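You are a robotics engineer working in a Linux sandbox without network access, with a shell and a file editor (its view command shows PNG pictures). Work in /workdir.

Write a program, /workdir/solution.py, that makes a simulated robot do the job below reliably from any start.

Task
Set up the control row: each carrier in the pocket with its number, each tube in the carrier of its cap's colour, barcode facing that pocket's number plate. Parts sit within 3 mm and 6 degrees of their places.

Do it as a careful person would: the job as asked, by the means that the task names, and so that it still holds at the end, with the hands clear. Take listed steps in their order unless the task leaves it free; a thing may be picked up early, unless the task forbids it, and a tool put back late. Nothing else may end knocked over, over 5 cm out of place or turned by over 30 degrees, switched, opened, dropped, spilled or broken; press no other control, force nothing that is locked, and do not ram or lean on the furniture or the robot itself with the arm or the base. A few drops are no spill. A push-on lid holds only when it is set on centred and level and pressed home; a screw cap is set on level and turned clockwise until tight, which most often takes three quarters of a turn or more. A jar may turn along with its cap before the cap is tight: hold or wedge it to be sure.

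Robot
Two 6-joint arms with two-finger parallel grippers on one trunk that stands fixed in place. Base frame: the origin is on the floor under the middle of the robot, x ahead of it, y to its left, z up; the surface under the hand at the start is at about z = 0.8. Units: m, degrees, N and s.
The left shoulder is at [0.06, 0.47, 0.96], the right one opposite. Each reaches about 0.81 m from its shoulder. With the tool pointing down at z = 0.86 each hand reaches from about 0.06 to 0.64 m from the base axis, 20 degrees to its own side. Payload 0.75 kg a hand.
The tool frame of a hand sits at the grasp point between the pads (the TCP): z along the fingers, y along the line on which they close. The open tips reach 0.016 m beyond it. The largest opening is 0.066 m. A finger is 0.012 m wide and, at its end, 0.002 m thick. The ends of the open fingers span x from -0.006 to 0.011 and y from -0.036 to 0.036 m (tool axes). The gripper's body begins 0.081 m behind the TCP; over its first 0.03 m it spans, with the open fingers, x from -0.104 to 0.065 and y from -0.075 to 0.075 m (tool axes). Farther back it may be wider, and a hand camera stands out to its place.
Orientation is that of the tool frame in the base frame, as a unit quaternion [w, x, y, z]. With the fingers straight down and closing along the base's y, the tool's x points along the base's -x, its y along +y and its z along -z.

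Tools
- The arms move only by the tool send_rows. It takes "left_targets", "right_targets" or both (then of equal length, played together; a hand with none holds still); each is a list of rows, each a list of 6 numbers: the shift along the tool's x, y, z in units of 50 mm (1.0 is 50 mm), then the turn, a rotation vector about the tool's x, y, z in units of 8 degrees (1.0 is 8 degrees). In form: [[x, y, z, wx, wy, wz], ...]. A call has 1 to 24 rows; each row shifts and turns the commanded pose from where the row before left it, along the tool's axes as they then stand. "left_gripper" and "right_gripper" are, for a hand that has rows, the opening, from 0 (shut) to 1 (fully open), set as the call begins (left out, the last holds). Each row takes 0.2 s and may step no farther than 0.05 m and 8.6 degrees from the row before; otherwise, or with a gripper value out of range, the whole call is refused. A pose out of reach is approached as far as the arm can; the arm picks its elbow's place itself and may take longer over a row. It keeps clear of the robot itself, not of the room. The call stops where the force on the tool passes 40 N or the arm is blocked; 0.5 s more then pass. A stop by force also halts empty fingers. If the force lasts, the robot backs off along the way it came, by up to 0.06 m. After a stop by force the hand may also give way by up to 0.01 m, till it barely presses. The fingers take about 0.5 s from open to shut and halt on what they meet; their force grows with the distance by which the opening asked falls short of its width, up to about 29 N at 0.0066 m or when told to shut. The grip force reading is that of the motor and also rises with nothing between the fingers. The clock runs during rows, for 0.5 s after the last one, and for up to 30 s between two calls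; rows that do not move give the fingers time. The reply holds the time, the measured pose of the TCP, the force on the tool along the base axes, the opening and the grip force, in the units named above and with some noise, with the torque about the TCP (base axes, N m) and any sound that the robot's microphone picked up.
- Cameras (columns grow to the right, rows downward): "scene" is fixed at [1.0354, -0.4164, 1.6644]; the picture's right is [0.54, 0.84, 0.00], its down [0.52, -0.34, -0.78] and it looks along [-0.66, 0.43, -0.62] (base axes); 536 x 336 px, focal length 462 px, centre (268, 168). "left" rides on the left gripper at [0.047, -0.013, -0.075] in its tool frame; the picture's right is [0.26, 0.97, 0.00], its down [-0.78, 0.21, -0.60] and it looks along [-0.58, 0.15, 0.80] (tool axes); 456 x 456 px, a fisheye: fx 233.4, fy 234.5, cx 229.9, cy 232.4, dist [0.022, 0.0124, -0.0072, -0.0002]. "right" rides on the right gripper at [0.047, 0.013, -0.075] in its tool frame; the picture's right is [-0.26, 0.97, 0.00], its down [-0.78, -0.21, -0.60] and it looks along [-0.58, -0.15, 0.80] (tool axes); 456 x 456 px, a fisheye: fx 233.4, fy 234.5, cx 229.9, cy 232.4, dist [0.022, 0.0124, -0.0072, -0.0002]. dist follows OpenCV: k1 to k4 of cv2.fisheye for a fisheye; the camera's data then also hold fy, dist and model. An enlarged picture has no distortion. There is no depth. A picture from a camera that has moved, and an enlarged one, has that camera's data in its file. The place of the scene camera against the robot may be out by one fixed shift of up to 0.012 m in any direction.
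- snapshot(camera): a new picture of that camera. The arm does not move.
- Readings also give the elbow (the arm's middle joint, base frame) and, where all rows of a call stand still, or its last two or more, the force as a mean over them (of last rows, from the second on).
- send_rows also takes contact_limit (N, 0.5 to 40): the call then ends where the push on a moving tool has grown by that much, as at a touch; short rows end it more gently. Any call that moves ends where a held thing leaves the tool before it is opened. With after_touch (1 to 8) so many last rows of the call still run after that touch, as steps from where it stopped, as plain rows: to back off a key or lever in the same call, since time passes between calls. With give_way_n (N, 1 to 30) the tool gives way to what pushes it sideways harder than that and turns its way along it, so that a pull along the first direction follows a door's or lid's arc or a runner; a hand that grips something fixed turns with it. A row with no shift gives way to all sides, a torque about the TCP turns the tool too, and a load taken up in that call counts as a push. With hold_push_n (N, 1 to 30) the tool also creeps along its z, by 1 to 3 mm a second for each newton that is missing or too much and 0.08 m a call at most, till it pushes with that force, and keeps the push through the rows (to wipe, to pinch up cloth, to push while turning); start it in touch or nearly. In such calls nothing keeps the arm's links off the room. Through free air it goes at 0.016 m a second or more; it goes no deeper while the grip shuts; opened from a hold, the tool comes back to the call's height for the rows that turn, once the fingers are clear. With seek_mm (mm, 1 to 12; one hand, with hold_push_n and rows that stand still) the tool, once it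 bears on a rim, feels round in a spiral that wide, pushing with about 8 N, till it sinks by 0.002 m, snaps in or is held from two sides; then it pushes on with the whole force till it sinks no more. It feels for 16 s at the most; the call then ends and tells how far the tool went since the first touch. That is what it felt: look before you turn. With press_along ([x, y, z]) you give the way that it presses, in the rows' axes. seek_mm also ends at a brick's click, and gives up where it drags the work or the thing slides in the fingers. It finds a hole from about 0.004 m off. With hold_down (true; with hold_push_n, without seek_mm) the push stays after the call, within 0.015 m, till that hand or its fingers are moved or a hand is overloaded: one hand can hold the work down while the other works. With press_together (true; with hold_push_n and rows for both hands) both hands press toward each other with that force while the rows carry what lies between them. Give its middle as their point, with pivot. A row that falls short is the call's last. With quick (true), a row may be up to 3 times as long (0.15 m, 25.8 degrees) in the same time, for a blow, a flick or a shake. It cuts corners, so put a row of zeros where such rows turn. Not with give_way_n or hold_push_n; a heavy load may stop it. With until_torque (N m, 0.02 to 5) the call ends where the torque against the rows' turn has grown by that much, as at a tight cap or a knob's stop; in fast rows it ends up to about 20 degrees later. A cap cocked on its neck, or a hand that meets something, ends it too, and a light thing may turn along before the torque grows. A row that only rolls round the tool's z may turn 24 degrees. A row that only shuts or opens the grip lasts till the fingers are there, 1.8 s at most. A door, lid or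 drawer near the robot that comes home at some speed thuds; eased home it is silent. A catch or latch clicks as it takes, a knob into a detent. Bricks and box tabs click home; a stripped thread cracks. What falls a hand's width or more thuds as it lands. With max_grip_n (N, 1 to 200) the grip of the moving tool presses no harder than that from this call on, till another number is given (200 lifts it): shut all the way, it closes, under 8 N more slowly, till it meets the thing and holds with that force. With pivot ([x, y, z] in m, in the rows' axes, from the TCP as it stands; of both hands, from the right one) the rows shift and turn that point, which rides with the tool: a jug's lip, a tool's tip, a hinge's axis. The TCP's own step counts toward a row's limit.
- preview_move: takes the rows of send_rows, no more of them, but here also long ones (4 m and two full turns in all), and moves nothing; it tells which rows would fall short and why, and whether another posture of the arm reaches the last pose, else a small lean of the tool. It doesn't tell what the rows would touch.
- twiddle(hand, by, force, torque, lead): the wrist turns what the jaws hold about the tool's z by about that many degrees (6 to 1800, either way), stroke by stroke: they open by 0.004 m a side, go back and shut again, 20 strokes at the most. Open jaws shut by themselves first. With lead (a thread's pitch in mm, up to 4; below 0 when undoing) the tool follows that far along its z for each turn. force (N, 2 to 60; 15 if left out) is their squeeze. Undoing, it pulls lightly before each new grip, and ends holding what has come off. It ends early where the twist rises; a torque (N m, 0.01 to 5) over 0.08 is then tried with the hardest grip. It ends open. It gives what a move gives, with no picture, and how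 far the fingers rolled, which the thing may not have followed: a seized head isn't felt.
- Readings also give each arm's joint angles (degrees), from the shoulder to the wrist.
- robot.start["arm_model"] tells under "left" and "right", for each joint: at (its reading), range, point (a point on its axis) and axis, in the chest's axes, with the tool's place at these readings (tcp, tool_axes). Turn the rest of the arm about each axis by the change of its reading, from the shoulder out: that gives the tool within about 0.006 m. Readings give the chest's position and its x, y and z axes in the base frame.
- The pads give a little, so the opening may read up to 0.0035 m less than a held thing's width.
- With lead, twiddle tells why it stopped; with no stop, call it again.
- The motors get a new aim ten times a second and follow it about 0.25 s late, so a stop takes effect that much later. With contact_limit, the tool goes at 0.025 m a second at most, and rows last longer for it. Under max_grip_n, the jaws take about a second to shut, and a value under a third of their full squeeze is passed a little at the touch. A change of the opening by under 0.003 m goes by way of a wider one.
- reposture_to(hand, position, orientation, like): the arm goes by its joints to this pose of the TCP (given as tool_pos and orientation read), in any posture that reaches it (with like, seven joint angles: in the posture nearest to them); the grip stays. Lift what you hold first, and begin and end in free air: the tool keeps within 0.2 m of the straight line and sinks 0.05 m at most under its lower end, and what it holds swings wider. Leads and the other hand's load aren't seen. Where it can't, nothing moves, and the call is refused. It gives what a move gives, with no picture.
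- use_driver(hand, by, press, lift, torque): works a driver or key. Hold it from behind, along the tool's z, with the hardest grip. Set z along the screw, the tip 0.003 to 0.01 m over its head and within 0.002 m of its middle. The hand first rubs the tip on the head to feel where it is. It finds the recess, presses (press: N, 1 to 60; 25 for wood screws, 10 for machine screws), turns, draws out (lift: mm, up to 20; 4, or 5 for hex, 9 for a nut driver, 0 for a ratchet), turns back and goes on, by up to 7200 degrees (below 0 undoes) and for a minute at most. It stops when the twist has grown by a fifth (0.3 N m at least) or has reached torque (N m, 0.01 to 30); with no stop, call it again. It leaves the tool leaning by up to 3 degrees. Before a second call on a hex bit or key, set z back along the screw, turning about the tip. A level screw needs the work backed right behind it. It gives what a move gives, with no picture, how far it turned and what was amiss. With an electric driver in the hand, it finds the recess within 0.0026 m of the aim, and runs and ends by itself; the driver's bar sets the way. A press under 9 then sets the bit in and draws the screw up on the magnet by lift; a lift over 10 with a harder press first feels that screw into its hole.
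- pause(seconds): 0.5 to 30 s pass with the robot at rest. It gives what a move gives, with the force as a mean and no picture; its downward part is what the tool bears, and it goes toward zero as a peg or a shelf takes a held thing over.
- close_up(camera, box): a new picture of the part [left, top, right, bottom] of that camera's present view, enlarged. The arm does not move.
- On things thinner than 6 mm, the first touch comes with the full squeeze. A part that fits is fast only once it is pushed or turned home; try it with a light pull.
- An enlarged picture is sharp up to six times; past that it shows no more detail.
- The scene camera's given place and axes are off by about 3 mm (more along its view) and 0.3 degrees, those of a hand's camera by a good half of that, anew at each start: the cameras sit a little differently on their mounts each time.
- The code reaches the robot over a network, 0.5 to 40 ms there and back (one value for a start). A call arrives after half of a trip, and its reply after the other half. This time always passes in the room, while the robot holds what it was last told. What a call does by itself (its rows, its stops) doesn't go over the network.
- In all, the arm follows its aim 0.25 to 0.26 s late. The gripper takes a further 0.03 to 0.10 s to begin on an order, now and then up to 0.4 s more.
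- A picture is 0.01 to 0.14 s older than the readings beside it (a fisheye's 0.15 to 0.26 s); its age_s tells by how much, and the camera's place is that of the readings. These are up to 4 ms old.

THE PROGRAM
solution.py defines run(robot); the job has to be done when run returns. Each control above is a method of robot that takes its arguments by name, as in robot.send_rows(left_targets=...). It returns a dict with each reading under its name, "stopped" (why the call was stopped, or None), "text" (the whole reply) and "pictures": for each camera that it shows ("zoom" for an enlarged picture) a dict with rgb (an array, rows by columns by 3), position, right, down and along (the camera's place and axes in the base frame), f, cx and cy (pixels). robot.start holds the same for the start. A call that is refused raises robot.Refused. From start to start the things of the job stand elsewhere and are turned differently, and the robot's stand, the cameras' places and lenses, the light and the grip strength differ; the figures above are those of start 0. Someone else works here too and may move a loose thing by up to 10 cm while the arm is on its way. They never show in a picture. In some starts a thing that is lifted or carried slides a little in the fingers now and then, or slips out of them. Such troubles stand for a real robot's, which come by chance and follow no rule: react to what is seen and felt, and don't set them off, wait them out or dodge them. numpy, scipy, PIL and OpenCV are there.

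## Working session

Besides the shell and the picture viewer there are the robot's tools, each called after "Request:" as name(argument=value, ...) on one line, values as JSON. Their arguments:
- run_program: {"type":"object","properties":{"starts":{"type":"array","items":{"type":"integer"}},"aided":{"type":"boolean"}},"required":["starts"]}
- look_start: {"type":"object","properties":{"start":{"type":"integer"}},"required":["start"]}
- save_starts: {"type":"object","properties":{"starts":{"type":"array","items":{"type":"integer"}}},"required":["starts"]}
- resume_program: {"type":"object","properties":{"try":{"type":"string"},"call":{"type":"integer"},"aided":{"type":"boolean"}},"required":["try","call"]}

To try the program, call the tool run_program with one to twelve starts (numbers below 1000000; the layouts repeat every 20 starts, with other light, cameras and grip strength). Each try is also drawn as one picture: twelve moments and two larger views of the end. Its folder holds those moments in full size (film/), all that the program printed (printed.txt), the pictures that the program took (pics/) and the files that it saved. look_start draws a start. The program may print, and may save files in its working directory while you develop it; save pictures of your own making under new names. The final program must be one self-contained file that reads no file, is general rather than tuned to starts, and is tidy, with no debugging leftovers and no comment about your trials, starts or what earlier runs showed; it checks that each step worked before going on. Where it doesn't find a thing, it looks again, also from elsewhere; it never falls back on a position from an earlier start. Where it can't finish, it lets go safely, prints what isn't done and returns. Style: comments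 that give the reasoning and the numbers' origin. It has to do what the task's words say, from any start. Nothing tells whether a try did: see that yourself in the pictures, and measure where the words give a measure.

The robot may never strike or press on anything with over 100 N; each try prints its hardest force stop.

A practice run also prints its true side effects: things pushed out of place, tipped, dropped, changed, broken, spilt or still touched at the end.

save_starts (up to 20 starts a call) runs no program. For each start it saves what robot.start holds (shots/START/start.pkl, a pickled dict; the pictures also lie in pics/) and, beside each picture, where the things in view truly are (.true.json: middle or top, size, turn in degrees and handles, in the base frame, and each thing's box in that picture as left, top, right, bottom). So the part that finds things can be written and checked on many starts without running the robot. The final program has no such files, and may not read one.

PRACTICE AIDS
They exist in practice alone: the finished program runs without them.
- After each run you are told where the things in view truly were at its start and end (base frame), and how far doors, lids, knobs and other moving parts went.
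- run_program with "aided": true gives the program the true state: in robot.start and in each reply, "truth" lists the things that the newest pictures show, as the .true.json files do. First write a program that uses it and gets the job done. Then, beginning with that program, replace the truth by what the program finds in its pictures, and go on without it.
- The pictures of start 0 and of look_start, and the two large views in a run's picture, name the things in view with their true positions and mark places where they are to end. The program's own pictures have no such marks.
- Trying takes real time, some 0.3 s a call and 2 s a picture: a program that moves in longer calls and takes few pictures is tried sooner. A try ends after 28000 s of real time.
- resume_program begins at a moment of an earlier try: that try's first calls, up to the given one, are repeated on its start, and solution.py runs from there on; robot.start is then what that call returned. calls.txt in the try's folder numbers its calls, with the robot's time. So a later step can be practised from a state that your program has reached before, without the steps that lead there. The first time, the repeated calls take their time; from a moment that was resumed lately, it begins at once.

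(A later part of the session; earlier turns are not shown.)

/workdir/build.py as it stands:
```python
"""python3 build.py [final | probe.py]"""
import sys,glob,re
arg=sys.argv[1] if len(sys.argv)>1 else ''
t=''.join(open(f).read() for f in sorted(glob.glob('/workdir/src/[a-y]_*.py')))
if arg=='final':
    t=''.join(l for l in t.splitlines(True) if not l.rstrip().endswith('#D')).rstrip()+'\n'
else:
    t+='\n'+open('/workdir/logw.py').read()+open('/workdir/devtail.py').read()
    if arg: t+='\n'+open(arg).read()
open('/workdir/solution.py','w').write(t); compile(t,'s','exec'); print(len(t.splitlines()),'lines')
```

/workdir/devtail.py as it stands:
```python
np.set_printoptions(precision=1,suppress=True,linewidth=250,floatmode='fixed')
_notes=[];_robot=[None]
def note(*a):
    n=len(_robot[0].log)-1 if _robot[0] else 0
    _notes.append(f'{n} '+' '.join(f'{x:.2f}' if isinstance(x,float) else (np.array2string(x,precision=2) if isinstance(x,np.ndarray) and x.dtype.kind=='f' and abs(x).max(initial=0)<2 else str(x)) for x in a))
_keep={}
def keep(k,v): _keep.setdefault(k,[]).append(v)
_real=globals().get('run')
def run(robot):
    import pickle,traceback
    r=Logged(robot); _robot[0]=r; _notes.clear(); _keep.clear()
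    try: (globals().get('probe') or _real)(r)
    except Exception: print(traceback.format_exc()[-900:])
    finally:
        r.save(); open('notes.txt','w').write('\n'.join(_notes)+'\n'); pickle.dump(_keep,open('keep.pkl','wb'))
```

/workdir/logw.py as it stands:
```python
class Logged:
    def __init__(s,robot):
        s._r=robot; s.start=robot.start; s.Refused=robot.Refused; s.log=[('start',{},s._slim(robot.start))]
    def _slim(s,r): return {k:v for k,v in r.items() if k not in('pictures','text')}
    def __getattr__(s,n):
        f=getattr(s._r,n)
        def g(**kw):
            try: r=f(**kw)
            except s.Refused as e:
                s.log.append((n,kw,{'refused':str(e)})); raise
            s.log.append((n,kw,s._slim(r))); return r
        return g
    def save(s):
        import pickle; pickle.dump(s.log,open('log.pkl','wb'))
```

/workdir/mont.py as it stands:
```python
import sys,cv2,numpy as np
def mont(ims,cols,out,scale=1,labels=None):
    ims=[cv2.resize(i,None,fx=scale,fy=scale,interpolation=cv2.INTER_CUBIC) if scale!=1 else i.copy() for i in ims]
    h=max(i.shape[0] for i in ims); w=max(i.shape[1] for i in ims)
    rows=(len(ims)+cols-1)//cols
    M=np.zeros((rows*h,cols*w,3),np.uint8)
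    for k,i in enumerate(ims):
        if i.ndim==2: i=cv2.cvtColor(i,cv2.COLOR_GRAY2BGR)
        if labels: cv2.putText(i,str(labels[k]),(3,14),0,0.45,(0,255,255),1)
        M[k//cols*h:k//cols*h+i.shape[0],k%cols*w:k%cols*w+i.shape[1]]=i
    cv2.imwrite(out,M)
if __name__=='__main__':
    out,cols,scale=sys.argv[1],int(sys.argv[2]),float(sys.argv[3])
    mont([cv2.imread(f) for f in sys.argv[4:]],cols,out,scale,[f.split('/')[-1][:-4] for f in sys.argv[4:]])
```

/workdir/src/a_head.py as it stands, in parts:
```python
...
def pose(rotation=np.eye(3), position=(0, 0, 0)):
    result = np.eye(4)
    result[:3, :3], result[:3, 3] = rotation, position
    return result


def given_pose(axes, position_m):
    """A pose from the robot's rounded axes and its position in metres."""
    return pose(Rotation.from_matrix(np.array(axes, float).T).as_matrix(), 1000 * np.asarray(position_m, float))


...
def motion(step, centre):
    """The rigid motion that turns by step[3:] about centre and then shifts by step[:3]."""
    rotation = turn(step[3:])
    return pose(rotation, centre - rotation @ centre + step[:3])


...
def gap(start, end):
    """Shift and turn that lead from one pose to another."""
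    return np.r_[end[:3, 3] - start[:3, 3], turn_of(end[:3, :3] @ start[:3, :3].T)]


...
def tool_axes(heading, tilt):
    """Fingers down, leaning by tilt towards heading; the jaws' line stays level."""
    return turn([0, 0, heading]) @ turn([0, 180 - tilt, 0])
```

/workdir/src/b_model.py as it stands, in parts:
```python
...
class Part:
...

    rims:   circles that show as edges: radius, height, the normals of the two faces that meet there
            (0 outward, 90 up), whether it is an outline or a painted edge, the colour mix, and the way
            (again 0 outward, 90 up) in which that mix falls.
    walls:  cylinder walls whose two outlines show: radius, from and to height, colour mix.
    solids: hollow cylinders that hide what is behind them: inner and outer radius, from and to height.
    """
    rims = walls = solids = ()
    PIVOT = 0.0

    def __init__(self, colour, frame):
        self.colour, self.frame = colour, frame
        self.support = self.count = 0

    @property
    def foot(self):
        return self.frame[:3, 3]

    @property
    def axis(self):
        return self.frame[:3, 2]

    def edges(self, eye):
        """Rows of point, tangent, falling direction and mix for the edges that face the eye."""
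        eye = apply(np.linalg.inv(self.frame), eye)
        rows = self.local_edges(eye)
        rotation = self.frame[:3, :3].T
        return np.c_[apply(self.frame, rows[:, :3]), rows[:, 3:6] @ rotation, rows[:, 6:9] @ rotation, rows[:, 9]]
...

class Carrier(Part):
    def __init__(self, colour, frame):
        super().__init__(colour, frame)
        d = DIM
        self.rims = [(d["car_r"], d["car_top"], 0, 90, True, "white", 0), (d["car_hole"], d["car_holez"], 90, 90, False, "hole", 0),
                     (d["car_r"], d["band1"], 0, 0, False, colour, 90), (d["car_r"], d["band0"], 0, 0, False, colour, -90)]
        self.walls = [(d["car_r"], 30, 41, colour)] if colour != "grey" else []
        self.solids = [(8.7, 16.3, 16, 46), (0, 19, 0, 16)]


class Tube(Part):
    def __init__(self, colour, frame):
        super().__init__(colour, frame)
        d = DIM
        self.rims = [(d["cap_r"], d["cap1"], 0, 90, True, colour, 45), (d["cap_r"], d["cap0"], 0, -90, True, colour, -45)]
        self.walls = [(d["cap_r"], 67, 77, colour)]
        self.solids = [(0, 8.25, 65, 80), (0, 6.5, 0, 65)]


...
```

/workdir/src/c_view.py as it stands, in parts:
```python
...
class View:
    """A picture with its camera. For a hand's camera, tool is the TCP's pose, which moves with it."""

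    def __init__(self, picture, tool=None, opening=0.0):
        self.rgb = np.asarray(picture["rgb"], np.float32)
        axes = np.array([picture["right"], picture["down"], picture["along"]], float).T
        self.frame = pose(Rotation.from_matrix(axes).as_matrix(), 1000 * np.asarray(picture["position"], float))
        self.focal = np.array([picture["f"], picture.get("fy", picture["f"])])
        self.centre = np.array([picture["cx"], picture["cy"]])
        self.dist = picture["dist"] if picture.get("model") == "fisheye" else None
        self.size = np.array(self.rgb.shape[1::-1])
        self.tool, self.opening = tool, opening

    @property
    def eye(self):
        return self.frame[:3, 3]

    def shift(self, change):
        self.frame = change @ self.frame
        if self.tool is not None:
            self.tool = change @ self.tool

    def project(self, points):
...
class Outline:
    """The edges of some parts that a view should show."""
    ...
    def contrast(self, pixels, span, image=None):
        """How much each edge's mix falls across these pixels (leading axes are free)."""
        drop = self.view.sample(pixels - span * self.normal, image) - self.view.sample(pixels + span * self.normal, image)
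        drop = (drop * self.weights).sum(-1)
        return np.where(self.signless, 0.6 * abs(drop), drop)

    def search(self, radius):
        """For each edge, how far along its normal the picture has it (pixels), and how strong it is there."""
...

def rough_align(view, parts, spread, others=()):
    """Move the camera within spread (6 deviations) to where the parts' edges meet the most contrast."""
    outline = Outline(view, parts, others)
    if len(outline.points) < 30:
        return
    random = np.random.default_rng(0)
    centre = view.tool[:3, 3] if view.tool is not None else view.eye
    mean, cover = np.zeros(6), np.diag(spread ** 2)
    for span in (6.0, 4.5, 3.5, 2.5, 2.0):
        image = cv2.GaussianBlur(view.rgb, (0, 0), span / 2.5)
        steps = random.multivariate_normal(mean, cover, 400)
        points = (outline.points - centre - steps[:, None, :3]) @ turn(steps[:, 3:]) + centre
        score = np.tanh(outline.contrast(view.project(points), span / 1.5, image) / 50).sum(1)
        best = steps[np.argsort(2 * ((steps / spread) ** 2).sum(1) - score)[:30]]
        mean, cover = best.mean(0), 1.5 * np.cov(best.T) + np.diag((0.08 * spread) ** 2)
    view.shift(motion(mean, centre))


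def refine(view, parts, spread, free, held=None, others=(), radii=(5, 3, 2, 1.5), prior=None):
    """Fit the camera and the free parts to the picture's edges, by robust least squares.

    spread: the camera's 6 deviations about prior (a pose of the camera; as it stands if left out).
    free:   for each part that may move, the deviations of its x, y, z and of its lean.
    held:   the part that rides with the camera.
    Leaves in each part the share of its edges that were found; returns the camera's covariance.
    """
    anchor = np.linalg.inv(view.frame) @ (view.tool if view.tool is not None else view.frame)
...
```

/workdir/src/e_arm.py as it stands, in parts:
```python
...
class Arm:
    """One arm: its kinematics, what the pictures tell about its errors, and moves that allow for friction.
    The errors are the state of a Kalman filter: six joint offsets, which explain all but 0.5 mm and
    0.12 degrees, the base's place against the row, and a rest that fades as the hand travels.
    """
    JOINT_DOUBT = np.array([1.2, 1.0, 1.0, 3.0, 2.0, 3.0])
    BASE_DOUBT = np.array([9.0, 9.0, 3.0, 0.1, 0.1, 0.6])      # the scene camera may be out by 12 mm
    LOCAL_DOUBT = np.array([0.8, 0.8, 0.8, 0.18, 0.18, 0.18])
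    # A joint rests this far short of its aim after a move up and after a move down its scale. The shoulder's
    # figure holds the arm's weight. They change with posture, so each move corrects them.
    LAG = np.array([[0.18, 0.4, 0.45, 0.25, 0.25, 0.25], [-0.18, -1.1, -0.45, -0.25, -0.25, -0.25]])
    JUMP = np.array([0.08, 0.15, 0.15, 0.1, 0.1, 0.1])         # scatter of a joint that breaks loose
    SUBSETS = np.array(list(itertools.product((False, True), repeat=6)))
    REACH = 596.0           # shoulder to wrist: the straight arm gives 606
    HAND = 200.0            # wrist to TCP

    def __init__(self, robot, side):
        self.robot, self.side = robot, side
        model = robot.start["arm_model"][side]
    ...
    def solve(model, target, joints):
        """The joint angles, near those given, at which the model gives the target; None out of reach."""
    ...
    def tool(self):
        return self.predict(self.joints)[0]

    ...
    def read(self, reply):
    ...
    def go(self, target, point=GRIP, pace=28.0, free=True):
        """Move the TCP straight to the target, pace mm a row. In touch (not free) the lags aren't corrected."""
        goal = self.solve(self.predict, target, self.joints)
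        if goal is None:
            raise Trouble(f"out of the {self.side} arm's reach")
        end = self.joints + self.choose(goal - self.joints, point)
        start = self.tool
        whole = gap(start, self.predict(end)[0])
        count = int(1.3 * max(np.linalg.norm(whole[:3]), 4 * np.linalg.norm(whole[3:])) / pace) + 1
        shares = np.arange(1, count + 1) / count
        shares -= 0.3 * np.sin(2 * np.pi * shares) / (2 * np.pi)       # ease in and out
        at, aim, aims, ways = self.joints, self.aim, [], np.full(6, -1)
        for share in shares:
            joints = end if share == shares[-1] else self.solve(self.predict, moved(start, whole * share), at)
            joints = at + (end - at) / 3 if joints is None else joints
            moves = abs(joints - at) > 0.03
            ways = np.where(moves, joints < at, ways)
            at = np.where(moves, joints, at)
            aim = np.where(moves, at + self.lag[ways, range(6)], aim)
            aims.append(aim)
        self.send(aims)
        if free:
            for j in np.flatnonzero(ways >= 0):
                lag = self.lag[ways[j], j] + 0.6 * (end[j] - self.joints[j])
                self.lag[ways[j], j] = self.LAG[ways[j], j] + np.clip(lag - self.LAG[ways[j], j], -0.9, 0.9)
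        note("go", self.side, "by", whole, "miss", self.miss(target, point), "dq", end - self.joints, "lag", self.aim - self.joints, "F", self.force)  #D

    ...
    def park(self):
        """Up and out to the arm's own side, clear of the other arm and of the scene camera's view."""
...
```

View /workdir/v/a.png

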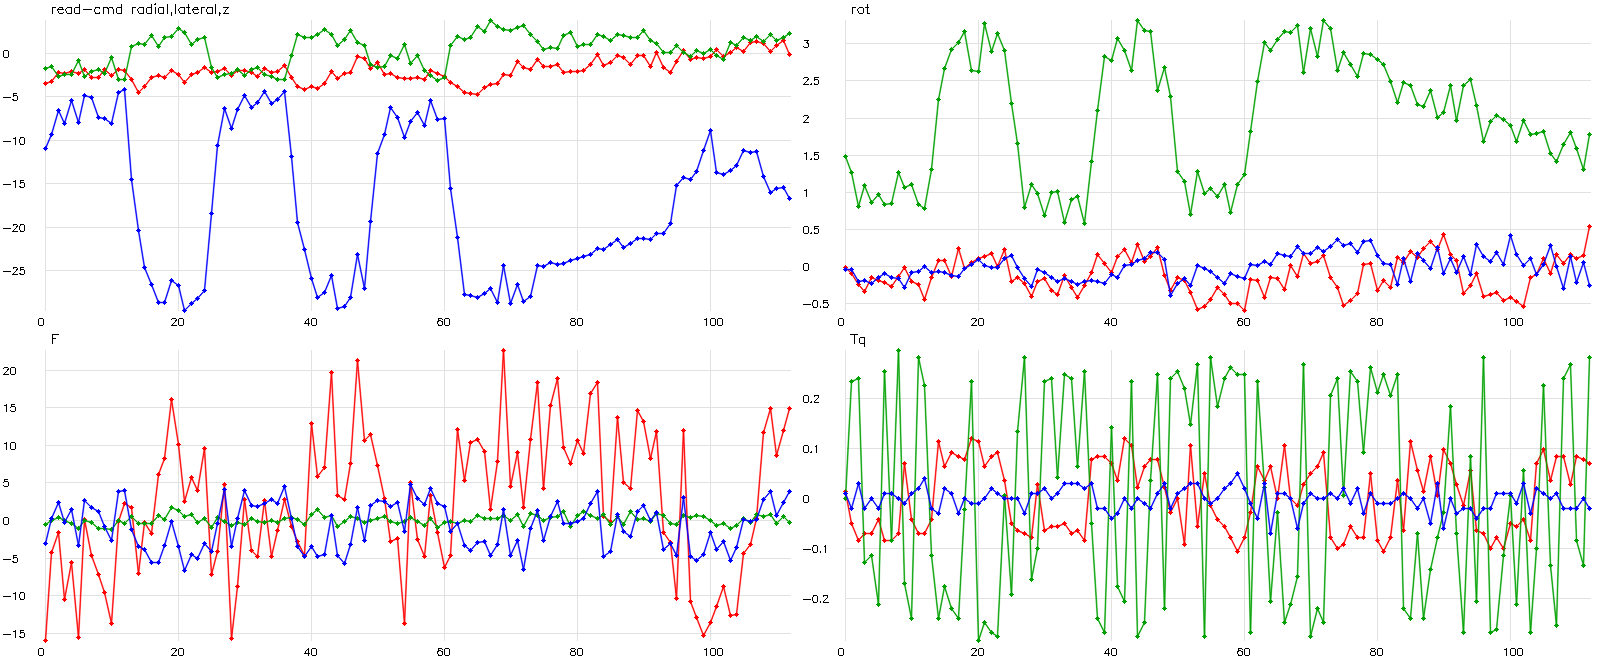

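```bash
cd /workdir
python3 - <<'E'
s=open('/workdir/src/e_arm.py').read()
s=s.replace("LAG = np.array([[0.18, 0.4, 0.45, 0.25, 0.25, 0.25], [-0.18, -1.1, -0.45, -0.25, -0.25, -0.25]])","LAG = np.array([[0.17, -0.1, -0.1, 0.2, 0.12, 0.1], [-0.17, -1.6, -0.75, -0.2, -0.2, -0.1]])")
s=s.replace('''            for j in np.flatnonzero(ways >= 0):
                lag = self.lag[ways[j], j] + 0.6 * (end[j] - self.joints[j])
                self.lag[ways[j], j] = self.LAG[ways[j], j] + np.clip(lag - self.LAG[ways[j], j], -0.9, 0.9)
''','''            # Most of a miss is sag, which is the same both ways; the shoulder's friction grows with it, too.
            share = np.where(ways == [[0], [1]], 1.0, [1, 0.4, 0.8, 1, 1, 1]) * (ways >= 0)
            self.lag = self.LAG + np.clip(self.lag - self.LAG + 0.5 * share * (end - self.joints), -1.5, 1.5)
''')
open('/workdir/src/e_arm.py','w').write(s)

s=open('/workdir/src/c_view.py').read()
s=s.replace('''    """A picture with its camera. For a hand's camera, tool is the TCP's pose, which moves with it."""

    def __init__(self, picture, tool=None, opening=0.0):
        self.rgb = np.asarray(picture["rgb"], np.float32)
        axes = np.array([picture["right"], picture["down"], picture["along"]], float).T
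        self.frame = pose(Rotation.from_matrix(axes).as_matrix(), 1000 * np.asarray(picture["position"], float))
''','''    """A picture with its camera. For a hand's camera, tool is the TCP's pose, which moves with it."""

    def __init__(self, picture, tool=None, opening=0.0):
        self.rgb = np.asarray(picture["rgb"], np.float32)
        self.frame = given_pose([picture["right"], picture["down"], picture["along"]], picture["position"])
''')
s=s.replace('''    def shift(self, change):''','''    @property
    def anchor(self):
        """The pose that the camera's errors are counted at."""
        return self.frame if self.tool is None else self.tool

    def shift(self, change):''')
s=s.replace('''def rough_align(view, parts, spread, others=()):
    """Move the camera within spread (6 deviations) to where the parts' edges meet the most contrast."""''','''def rough_align(view, parts, doubt, others=()):
    """Move the camera within its doubt (a covariance) to where the parts' edges meet the most contrast."""''')
s=s.replace('''    centre = view.tool[:3, 3] if view.tool is not None else view.eye
    mean, cover = np.zeros(6), np.diag(spread ** 2)
''','''    centre, mean, cover = view.anchor[:3, 3], np.zeros(6), doubt
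''')
s=s.replace('''2 * ((steps / spread) ** 2).sum(1) - score''','''2 * (steps @ np.linalg.inv(doubt) * steps).sum(1) - score''')
s=s.replace("np.diag((0.08 * spread) ** 2)","0.08 ** 2 * doubt")
i=s.index('def refine')
s=s[:i]+'''def refine(view, parts, doubt, free, held=None, others=(), radii=(5, 3, 2, 1.5), prior=None):
    """Fit the camera and the free parts to the picture's edges, by robust least squares.

    doubt:  the covariance of the view's anchor about prior (about where it stands if left out).
    free:   for each part that may move, the deviations of its x, y, z and of its lean.
    held:   the part that rides with the camera.
    others: parts that only hide.
    Leaves in each part the share of its edges that were found; returns the anchor's new covariance.
    """
    movers = [part for part in parts if part in free]
    belief = block_diag(np.linalg.inv(doubt), *(np.diag(np.array(free[part])[[0, 1, 2, 3, 3, 3]] ** -2.0) for part in movers))
    total = np.zeros(len(belief))
    total[:6] = gap(view.anchor if prior is None else prior, view.anchor)
    normal_matrix = belief
    for part in parts:
        part.count = part.support = 0
    for radius in radii:
        outline = Outline(view, parts, others)
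        if len(outline.points) < 8:
            break
        offset, strength = outline.search(radius)
        points, centre = outline.points, view.anchor[:3, 3]
        slope = np.stack([((view.project(points + 0.05 * e) - outline.pixels) * outline.normal).sum(1) / 0.05
                          for e in np.eye(3)], 1)
        rides = np.array([part is held for part in parts])[outline.owner, None]
        pivots = [part.foot + part.axis * part.GRIP_HEIGHT for part in movers]
        blocks = [-np.c_[slope, np.radians(np.cross(points - centre, slope))] * ~rides]
        for part, pivot in zip(movers, pivots):
            own = (outline.owner == parts.index(part))[:, None]
            blocks.append(np.c_[slope, np.radians(np.cross(points - pivot, slope))] * own)
        jacobian = np.hstack(blocks)
        trust = np.clip((strength - 5) / 25, 0, 1) / 0.6 ** 2         # a clear edge is good to 0.6 pixels
        step = np.zeros(len(belief))
        for scale in np.geomspace(radius, max(0.45, radius / 5), 5):
            weight = trust / (1 + ((offset - jacobian @ step) / scale) ** 2) ** 2
            normal_matrix = jacobian.T @ (jacobian * weight[:, None]) + belief
            step = np.linalg.solve(normal_matrix, jacobian.T @ (weight * offset) - belief @ total)
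        total += step
        for k, (part, pivot) in enumerate(zip(movers, pivots), 1):
            part.frame = motion(step[6 * k:6 * k + 6], pivot) @ part.frame
        change = motion(step[:6], centre)
        view.shift(change)
        if held is not None:
            held.frame = change @ held.frame
        found = (abs(offset - jacobian @ step) < 0.6 * radius) & (strength > 8)
        for index, part in enumerate(parts):
            own = outline.owner == index
            part.count, part.support = own.sum(), found[own].sum() / max(own.sum(), 1)
    return np.linalg.inv(normal_matrix)[:6, :6]


'''
open('/workdir/src/c_view.py','w').write(s)
s=open('/workdir/src/b_model.py').read()
s=s.replace("    PIVOT = 0.0\n","    GRIP_HEIGHT = 0.0\n").replace("class Carrier(Part):\n","class Carrier(Part):\n    GRIP_HEIGHT = 35.0\n\n").replace("class Tube(Part):\n","class Tube(Part):\n    GRIP_HEIGHT = 73.0\n\n")
open('/workdir/src/b_model.py','w').write(s)
E
cat > p3.py <<'E'
def probe(robot):
    A={s:Arm(robot,s) for s in('left','right')}
    for a in A.values(): a.park()
    v=View(robot.snapshot(camera='scene')['pictures']['scene'])
    for y0,y1 in((-340,40),(0,380)):
        u=v.project(np.array([[x,y,z] for x in(215,620) for y in(y0,y1) for z in(800,890)]))
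        robot.close_up(camera='scene',box=[*np.maximum(u.min(0),0).tolist(),*np.minimum(u.max(0),v.size).tolist()])
    for s,sg in(('left',1),('right',-1)):
        a=A[s]
        a.go(pose(tool_axes(-sg*25,5),[400,sg*150,200])); robot.snapshot(camera=s)
        a.park()
E
python3 build.py p3.py
```

```text
676 lines
```

Request:
run_program(starts=[0,3,7,10,14,17])

```text
start 0: the program ran to its end; ended at 13 s after 11 calls; force stops 0; side effects: none; picture: runs/010_start0/film.png
truly, at the start (base frame, m): red banded carrier middle [0.265, 0.175, 0.823], turned -127.0 degrees; yellow banded carrier middle [0.332, 0.175, 0.823], turned 11.0 degrees; green banded carrier middle [0.345, 0.098, 0.823], turned -117.0 degrees; blue banded carrier middle [0.358, 0.021, 0.823], turned 151.0 degrees; grey banded carrier middle [0.436, 0.216, 0.823], turned 11.0 degrees; red capped control tube middle [0.305, -0.078, 0.845], turned -40.0 degrees; yellow capped control tube middle [0.305, -0.166, 0.845], turned -125.0 degrees; green capped control tube middle [0.305, -0.034, 0.845], turned -80.0 degrees; blue capped control tube middle [0.305, -0.122, 0.845], turned -155.0 degrees; far left drawer middle [0.378, -0.006, 0.626], slid to 0.0 (shut 0.0, open 0.36)
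truly, at the end (base frame, m): red banded carrier middle [0.265, 0.175, 0.823], turned -127.0 degrees; yellow banded carrier middle [0.332, 0.175, 0.823], turned 11.0 degrees; green banded carrier middle [0.345, 0.098, 0.823], turned -117.0 degrees; blue banded carrier middle [0.358, 0.021, 0.823], turned 151.0 degrees; grey banded carrier middle [0.436, 0.216, 0.823], turned 11.0 degrees; red capped control tube middle [0.305, -0.078, 0.845], turned -40.0 degrees; yellow capped control tube middle [0.305, -0.166, 0.845], turned -125.0 degrees; green capped control tube middle [0.305, -0.034, 0.845], turned -80.0 degrees; blue capped control tube middle [0.305, -0.122, 0.845], turned -155.0 degrees; flat-top tube carrier middle [0.559, -0.546, 0.913], turned -65.0 degrees; sample tube middle [0.61, -0.539, 0.946], turned -30.0 degrees; funnel-mouth tube carrier middle [0.61, -0.539, 0.913], turned -80.0 degrees; middle left drawer middle [0.378, -0.485, 0.626], slid to 0.0 (shut 0.0, open 0.36)
truly, parts that move: far left drawer slides from 0 (shut) to 360 (open) mm: 0 at the start, 0 to 0 on the way, 0 at the end; middle left drawer slides from 0 (shut) to 360 (open) mm: 0 at the start, 0 to 0 on the way, 0 at the end

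start 3: the program ran to its end; ended at 13 s after 11 calls; force stops 0; side effects: none; picture: runs/010_start3/film.png
truly, at the start (base frame, m): red banded carrier middle [0.339, 0.081, 0.823], turned -82.0 degrees; yellow banded carrier middle [0.458, 0.236, 0.823], turned 101.0 degrees; green banded carrier middle [0.38, 0.236, 0.823], turned 71.0 degrees; blue banded carrier middle [0.359, 0.009, 0.823], turned 42.0 degrees; grey banded carrier middle [0.39, -0.144, 0.823], turned -9.0 degrees; red capped control tube middle [0.305, -0.078, 0.845], turned -40.0 degrees; yellow capped control tube middle [0.305, -0.166, 0.845], turned -125.0 degrees; green capped control tube middle [0.305, -0.034, 0.845], turned -80.0 degrees; blue capped control tube middle [0.305, -0.122, 0.845], turned -155.0 degrees; far left drawer middle [0.378, -0.006, 0.626], slid to 0.0 (shut 0.0, open 0.36)
truly, at the end (base frame, m): red banded carrier middle [0.339, 0.081, 0.823], turned -82.0 degrees; yellow banded carrier middle [0.458, 0.236, 0.823], turned 101.0 degrees; green banded carrier middle [0.38, 0.236, 0.823], turned 71.0 degrees; blue banded carrier middle [0.359, 0.009, 0.823], turned 42.0 degrees; grey banded carrier middle [0.39, -0.144, 0.823], turned -9.0 degrees; red capped control tube middle [0.305, -0.078, 0.845], turned -40.0 degrees; yellow capped control tube middle [0.305, -0.166, 0.845], turned -125.0 degrees; green capped control tube middle [0.305, -0.034, 0.845], turned -80.0 degrees; blue capped control tube middle [0.305, -0.122, 0.845], turned -155.0 degrees; flat-top tube carrier middle [0.559, -0.546, 0.913], turned -65.0 degrees; sample tube middle [0.61, -0.539, 0.946], turned -30.0 degrees; funnel-mouth tube carrier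 middle [0.61, -0.539, 0.913], turned -80.0 degrees; middle left drawer middle [0.378, -0.485, 0.626], slid to 0.0 (shut 0.0, open 0.36)
truly, parts that move: far left drawer slides from 0 (shut) to 360 (open) mm: 0 at the start, 0 to 0 on the way, 0 at the end; middle left drawer slides from 0 (shut) to 360 (open) mm: 0 at the start, 0 to 0 on the way, 0 at the end

start 7: the program ran to its end; ended at 14 s after 11 calls; force stops 0; side effects: none; picture: runs/010_start7/film.png
truly, at the start (base frame, m): red banded carrier middle [0.419, -0.213, 0.823], turned 8.0 degrees; yellow banded carrier middle [0.494, 0.229, 0.823], turned -19.0 degrees; green banded carrier middle [0.405, -0.025, 0.823], turned -100.0 degrees; blue banded carrier middle [0.416, 0.11, 0.823], turned 86.0 degrees; grey banded carrier middle [0.341, 0.137, 0.823], turned 149.0 degrees; red capped control tube middle [0.355, -0.128, 0.845], turned -40.0 degrees; yellow capped control tube middle [0.355, -0.216, 0.845], turned -125.0 degrees; green capped control tube middle [0.355, -0.084, 0.845], turned -80.0 degrees; blue capped control tube middle [0.355, -0.172, 0.845], turned -155.0 degrees; far left drawer middle [0.428, -0.056, 0.626], slid to 0.0 (shut 0.0, open 0.36)
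truly, at the end (base frame, m): red banded carrier middle [0.419, -0.213, 0.823], turned 8.0 degrees; yellow banded carrier middle [0.494, 0.229, 0.823], turned -19.0 degrees; green banded carrier middle [0.405, -0.025, 0.823], turned -100.0 degrees; blue banded carrier middle [0.416, 0.11, 0.823], turned 86.0 degrees; grey banded carrier middle [0.341, 0.137, 0.823], turned 149.0 degrees; red capped control tube middle [0.355, -0.128, 0.845], turned -40.0 degrees; yellow capped control tube middle [0.355, -0.216, 0.845], turned -125.0 degrees; green capped control tube middle [0.355, -0.084, 0.845], turned -80.0 degrees; blue capped control tube middle [0.355, -0.172, 0.845], turned -155.0 degrees; flat-top tube carrier middle [0.609, -0.596, 0.913], turned -65.0 degrees; sample tube middle [0.66, -0.589, 0.946], turned -30.0 degrees; funnel-mouth tube carrier middle [0.66, -0.589, 0.913], turned -80.0 degrees
truly, parts that move: far left drawer slides from 0 (shut) to 360 (open) mm: 0 at the start, 0 to 0 on the way, 0 at the end

start 10: the program ran to its end; ended at 13 s after 11 calls; force stops 0; side effects: none; picture: runs/010_start10/film.png
truly, at the start (base frame, m): red banded carrier middle [0.443, -0.276, 0.823], turned -90.0 degrees; yellow banded carrier middle [0.38, 0.145, 0.823], turned 24.0 degrees; green banded carrier middle [0.39, -0.04, 0.823], turned -102.0 degrees; blue banded carrier middle [0.482, 0.141, 0.823], turned 11.0 degrees; grey banded carrier middle [0.352, 0.051, 0.823], turned -30.0 degrees; red capped control tube middle [0.355, -0.178, 0.845], turned -40.0 degrees; yellow capped control tube middle [0.355, -0.266, 0.845], turned -125.0 degrees; green capped control tube middle [0.355, -0.134, 0.845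], turned -80.0 degrees; blue capped control tube middle [0.355, -0.222, 0.845], turned -155.0 degrees; far left drawer middle [0.428, -0.106, 0.626], slid to 0.0 (shut 0.0, open 0.36)
truly, at the end (base frame, m): red banded carrier middle [0.443, -0.276, 0.823], turned -90.0 degrees; yellow banded carrier middle [0.38, 0.145, 0.823], turned 24.0 degrees; green banded carrier middle [0.39, -0.04, 0.823], turned -102.0 degrees; blue banded carrier middle [0.482, 0.141, 0.823], turned 11.0 degrees; grey banded carrier middle [0.352, 0.051, 0.823], turned -30.0 degrees; red capped control tube middle [0.355, -0.178, 0.845], turned -40.0 degrees; yellow capped control tube middle [0.355, -0.266, 0.845], turned -125.0 degrees; green capped control tube middle [0.355, -0.134, 0.845], turned -80.0 degrees; blue capped control tube middle [0.355, -0.222, 0.845], turned -155.0 degrees; flat-top tube carrier middle [0.609, -0.646, 0.913], turned -65.0 degrees; sample tube middle [0.66, -0.639, 0.946], turned -30.0 degrees; funnel-mouth tube carrier middle [0.66, -0.639, 0.913], turned -80.0 degrees
truly, parts that move: far left drawer slides from 0 (shut) to 360 (open) mm: 0 at the start, 0 to 0 on the way, 0 at the end

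start 14: the program ran to its end; ended at 13 s after 11 calls; force stops 0; side effects: none; picture: runs/010_start14/film.png
truly, at the start (base frame, m): red banded carrier middle [0.351, 0.188, 0.823], turned 138.0 degrees; yellow banded carrier middle [0.46, 0.209, 0.823], turned 134.0 degrees; green banded carrier middle [0.454, -0.153, 0.823], turned -52.0 degrees; blue banded carrier middle [0.346, 0.035, 0.823], turned 78.0 degrees; grey banded carrier middle [0.553, 0.223, 0.823], turned 89.0 degrees; red capped control tube middle [0.355, -0.078, 0.845], turned -40.0 degrees; yellow capped control tube middle [0.355, -0.166, 0.845], turned -125.0 degrees; green capped control tube middle [0.355, -0.034, 0.845], turned -80.0 degrees; blue capped control tube middle [0.355, -0.122, 0.845], turned -155.0 degrees
truly, at the end (base frame, m): red banded carrier middle [0.351, 0.188, 0.823], turned 138.0 degrees; yellow banded carrier middle [0.46, 0.209, 0.823], turned 134.0 degrees; green banded carrier middle [0.454, -0.153, 0.823], turned -52.0 degrees; blue banded carrier middle [0.346, 0.035, 0.823], turned 78.0 degrees; grey banded carrier middle [0.553, 0.223, 0.823], turned 89.0 degrees; red capped control tube middle [0.355, -0.078, 0.845], turned -40.0 degrees; yellow capped control tube middle [0.355, -0.166, 0.845], turned -125.0 degrees; green capped control tube middle [0.355, -0.034, 0.845], turned -80.0 degrees; blue capped control tube middle [0.355, -0.122, 0.845], turned -155.0 degrees; flat-top tube carrier middle [0.609, -0.546, 0.913], turned -65.0 degrees; sample tube middle [0.66, -0.539, 0.946], turned -30.0 degrees; funnel-mouth tube carrier middle [0.66, -0.539, 0.913], turned -80.0 degrees; middle left drawer middle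 [0.428, -0.485, 0.626], slid to 0.0 (shut 0.0, open 0.36)
truly, parts that move: middle left drawer slides from 0 (shut) to 360 (open) mm: 0 at the start, 0 to 0 on the way, 0 at the end; far left drawer slides from 0 (shut) to 360 (open) mm: 0 at the start, 0 to 0 on the way, 0 at the end

start 17: the program ran to its end; ended at 13 s after 11 calls; force stops 0; side effects: none; picture: runs/010_start17/film.png
truly, at the start (base frame, m): red banded carrier middle [0.344, 0.071, 0.823], turned 110.0 degrees; yellow banded carrier middle [0.353, 0.143, 0.823], turned -178.0 degrees; green banded carrier middle [0.245, -0.034, 0.823], turned -29.0 degrees; blue banded carrier middle [0.345, -0.033, 0.823], turned 130.0 degrees; grey banded carrier middle [0.465, 0.197, 0.823], turned -154.0 degrees; red capped control tube middle [0.305, -0.128, 0.845], turned -40.0 degrees; yellow capped control tube middle [0.305, -0.216, 0.845], turned -125.0 degrees; green capped control tube middle [0.305, -0.084, 0.845], turned -80.0 degrees; blue capped control tube middle [0.305, -0.172, 0.845], turned -155.0 degrees; flat-top tube carrier middle [0.559, -0.596, 0.913], turned -65.0 degrees; sample tube middle [0.61, -0.589, 0.946], turned -30.0 degrees; far left drawer middle [0.378, -0.056, 0.626], slid to 0.0 (shut 0.0, open 0.36); funnel-mouth tube carrier middle [0.61, -0.589, 0.913], turned -80.0 degrees
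truly, at the end (base frame, m): red banded carrier middle [0.344, 0.071, 0.823], turned 110.0 degrees; yellow banded carrier middle [0.353, 0.143, 0.823], turned -178.0 degrees; green banded carrier middle [0.245, -0.034, 0.823], turned -29.0 degrees; blue banded carrier middle [0.345, -0.033, 0.823], turned 130.0 degrees; grey banded carrier middle [0.465, 0.197, 0.823], turned -154.0 degrees; red capped control tube middle [0.305, -0.128, 0.845], turned -40.0 degrees; yellow capped control tube middle [0.305, -0.216, 0.845], turned -125.0 degrees; green capped control tube middle [0.305, -0.084, 0.845], turned -80.0 degrees; blue capped control tube middle [0.305, -0.172, 0.845], turned -155.0 degrees; flat-top tube carrier middle [0.559, -0.596, 0.913], turned -65.0 degrees; sample tube middle [0.61, -0.589, 0.946], turned -30.0 degrees; funnel-mouth tube carrier middle [0.61, -0.589, 0.913], turned -80.0 degrees; middle left drawer middle [0.378, -0.535, 0.626], slid to 0.0 (shut 0.0, open 0.36)
truly, parts that move: far left drawer slides from 0 (shut) to 360 (open) mm: 0 at the start, 0 to 0 on the way, 0 at the end; middle left drawer slides from 0 (shut) to 360 (open) mm: 0 at the start, 0 to 0 on the way, 0 at the end
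```

```bash
cd /workdir && python3 mont.py v/a.png 4 0.8 runs/010_start{0,7,14}/pics/0{04,05,07,10}_*.png; ls runs/010_start0/pics/*.png | tr '\n' ' '
```

```text
runs/010_start0/pics/000_left.png runs/010_start0/pics/000_right.png runs/010_start0/pics/000_scene.png runs/010_start0/pics/003_scene.png runs/010_start0/pics/004_zoom.png runs/010_start0/pics/005_zoom.png runs/010_start0/pics/007_left.png runs/010_start0/pics/011_right.png [ WARN:0@0.063] global loadsave.cpp:275 findDecoder imread_('runs/010_start0/pics/010_*.png'): can't open/read file: check file path/integrity
[ WARN:0@0.092] global loadsave.cpp:275 findDecoder imread_('runs/010_start7/pics/010_*.png'): can't open/read file: check file path/integrity
[ WARN:0@0.120] global loadsave.cpp:275 findDecoder imread_('runs/010_start14/pics/010_*.png'): can't open/read file: check file path/integrity
Traceback (most recent call last):
  File "/workdir/mont.py", line 14, in <module>
    mont([cv2.imread(f) for f in sys.argv[4:]],cols,out,scale,[f.split('/')[-1][:-4] for f in sys.argv[4:]])
    ~~~~^^^^^^^^^^^^^^^^^^^^^^^^^^^^^^^^^^^^^^^^^^^^^^^^^^^^^^^^^^^^^^^^^^^^^^^^^^^^^^^^^^^^^^^^^^^^^^^^^^^^
  File "/workdir/mont.py", line 3, in mont
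    ims=[cv2.resize(i,None,fx=scale,fy=scale,interpolation=cv2.INTER_CUBIC) if scale!=1 else i.copy() for i in ims]
         ~~~~~~~~~~^^^^^^^^^^^^^^^^^^^^^^^^^^^^^^^^^^^^^^^^^^^^^^^^^^^^^^^^
cv2.error: OpenCV(4.12.0) /io/opencv/modules/imgproc/src/resize.cpp:4208: error: (-215:Assertion failed) !ssize.empty() in function 'resize'
```

View /workdir/v/a.png

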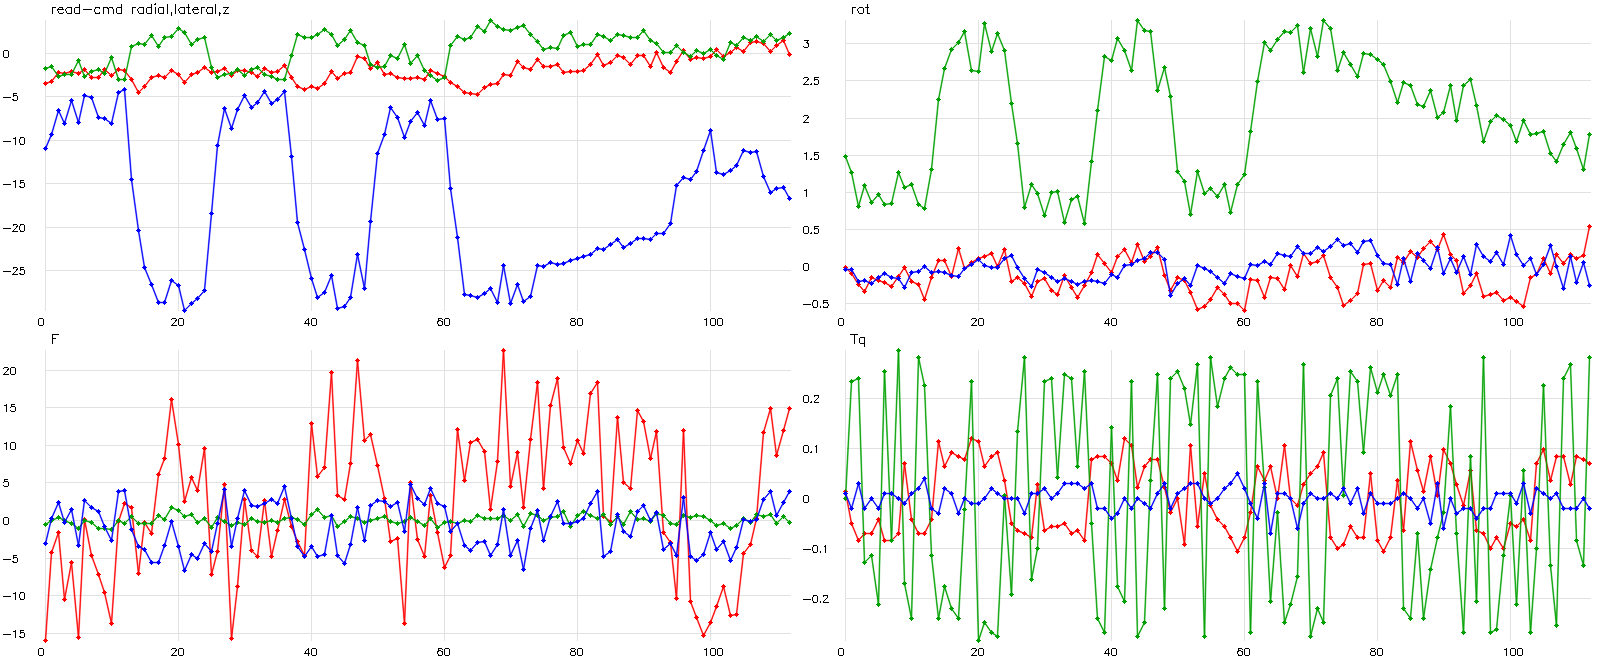

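```bash
cd /workdir && python3 mont.py v/a.png 4 0.75 runs/010_start{0,7,14}/pics/0{04,05,07,11}_*.png
```

```text
(no output)
```

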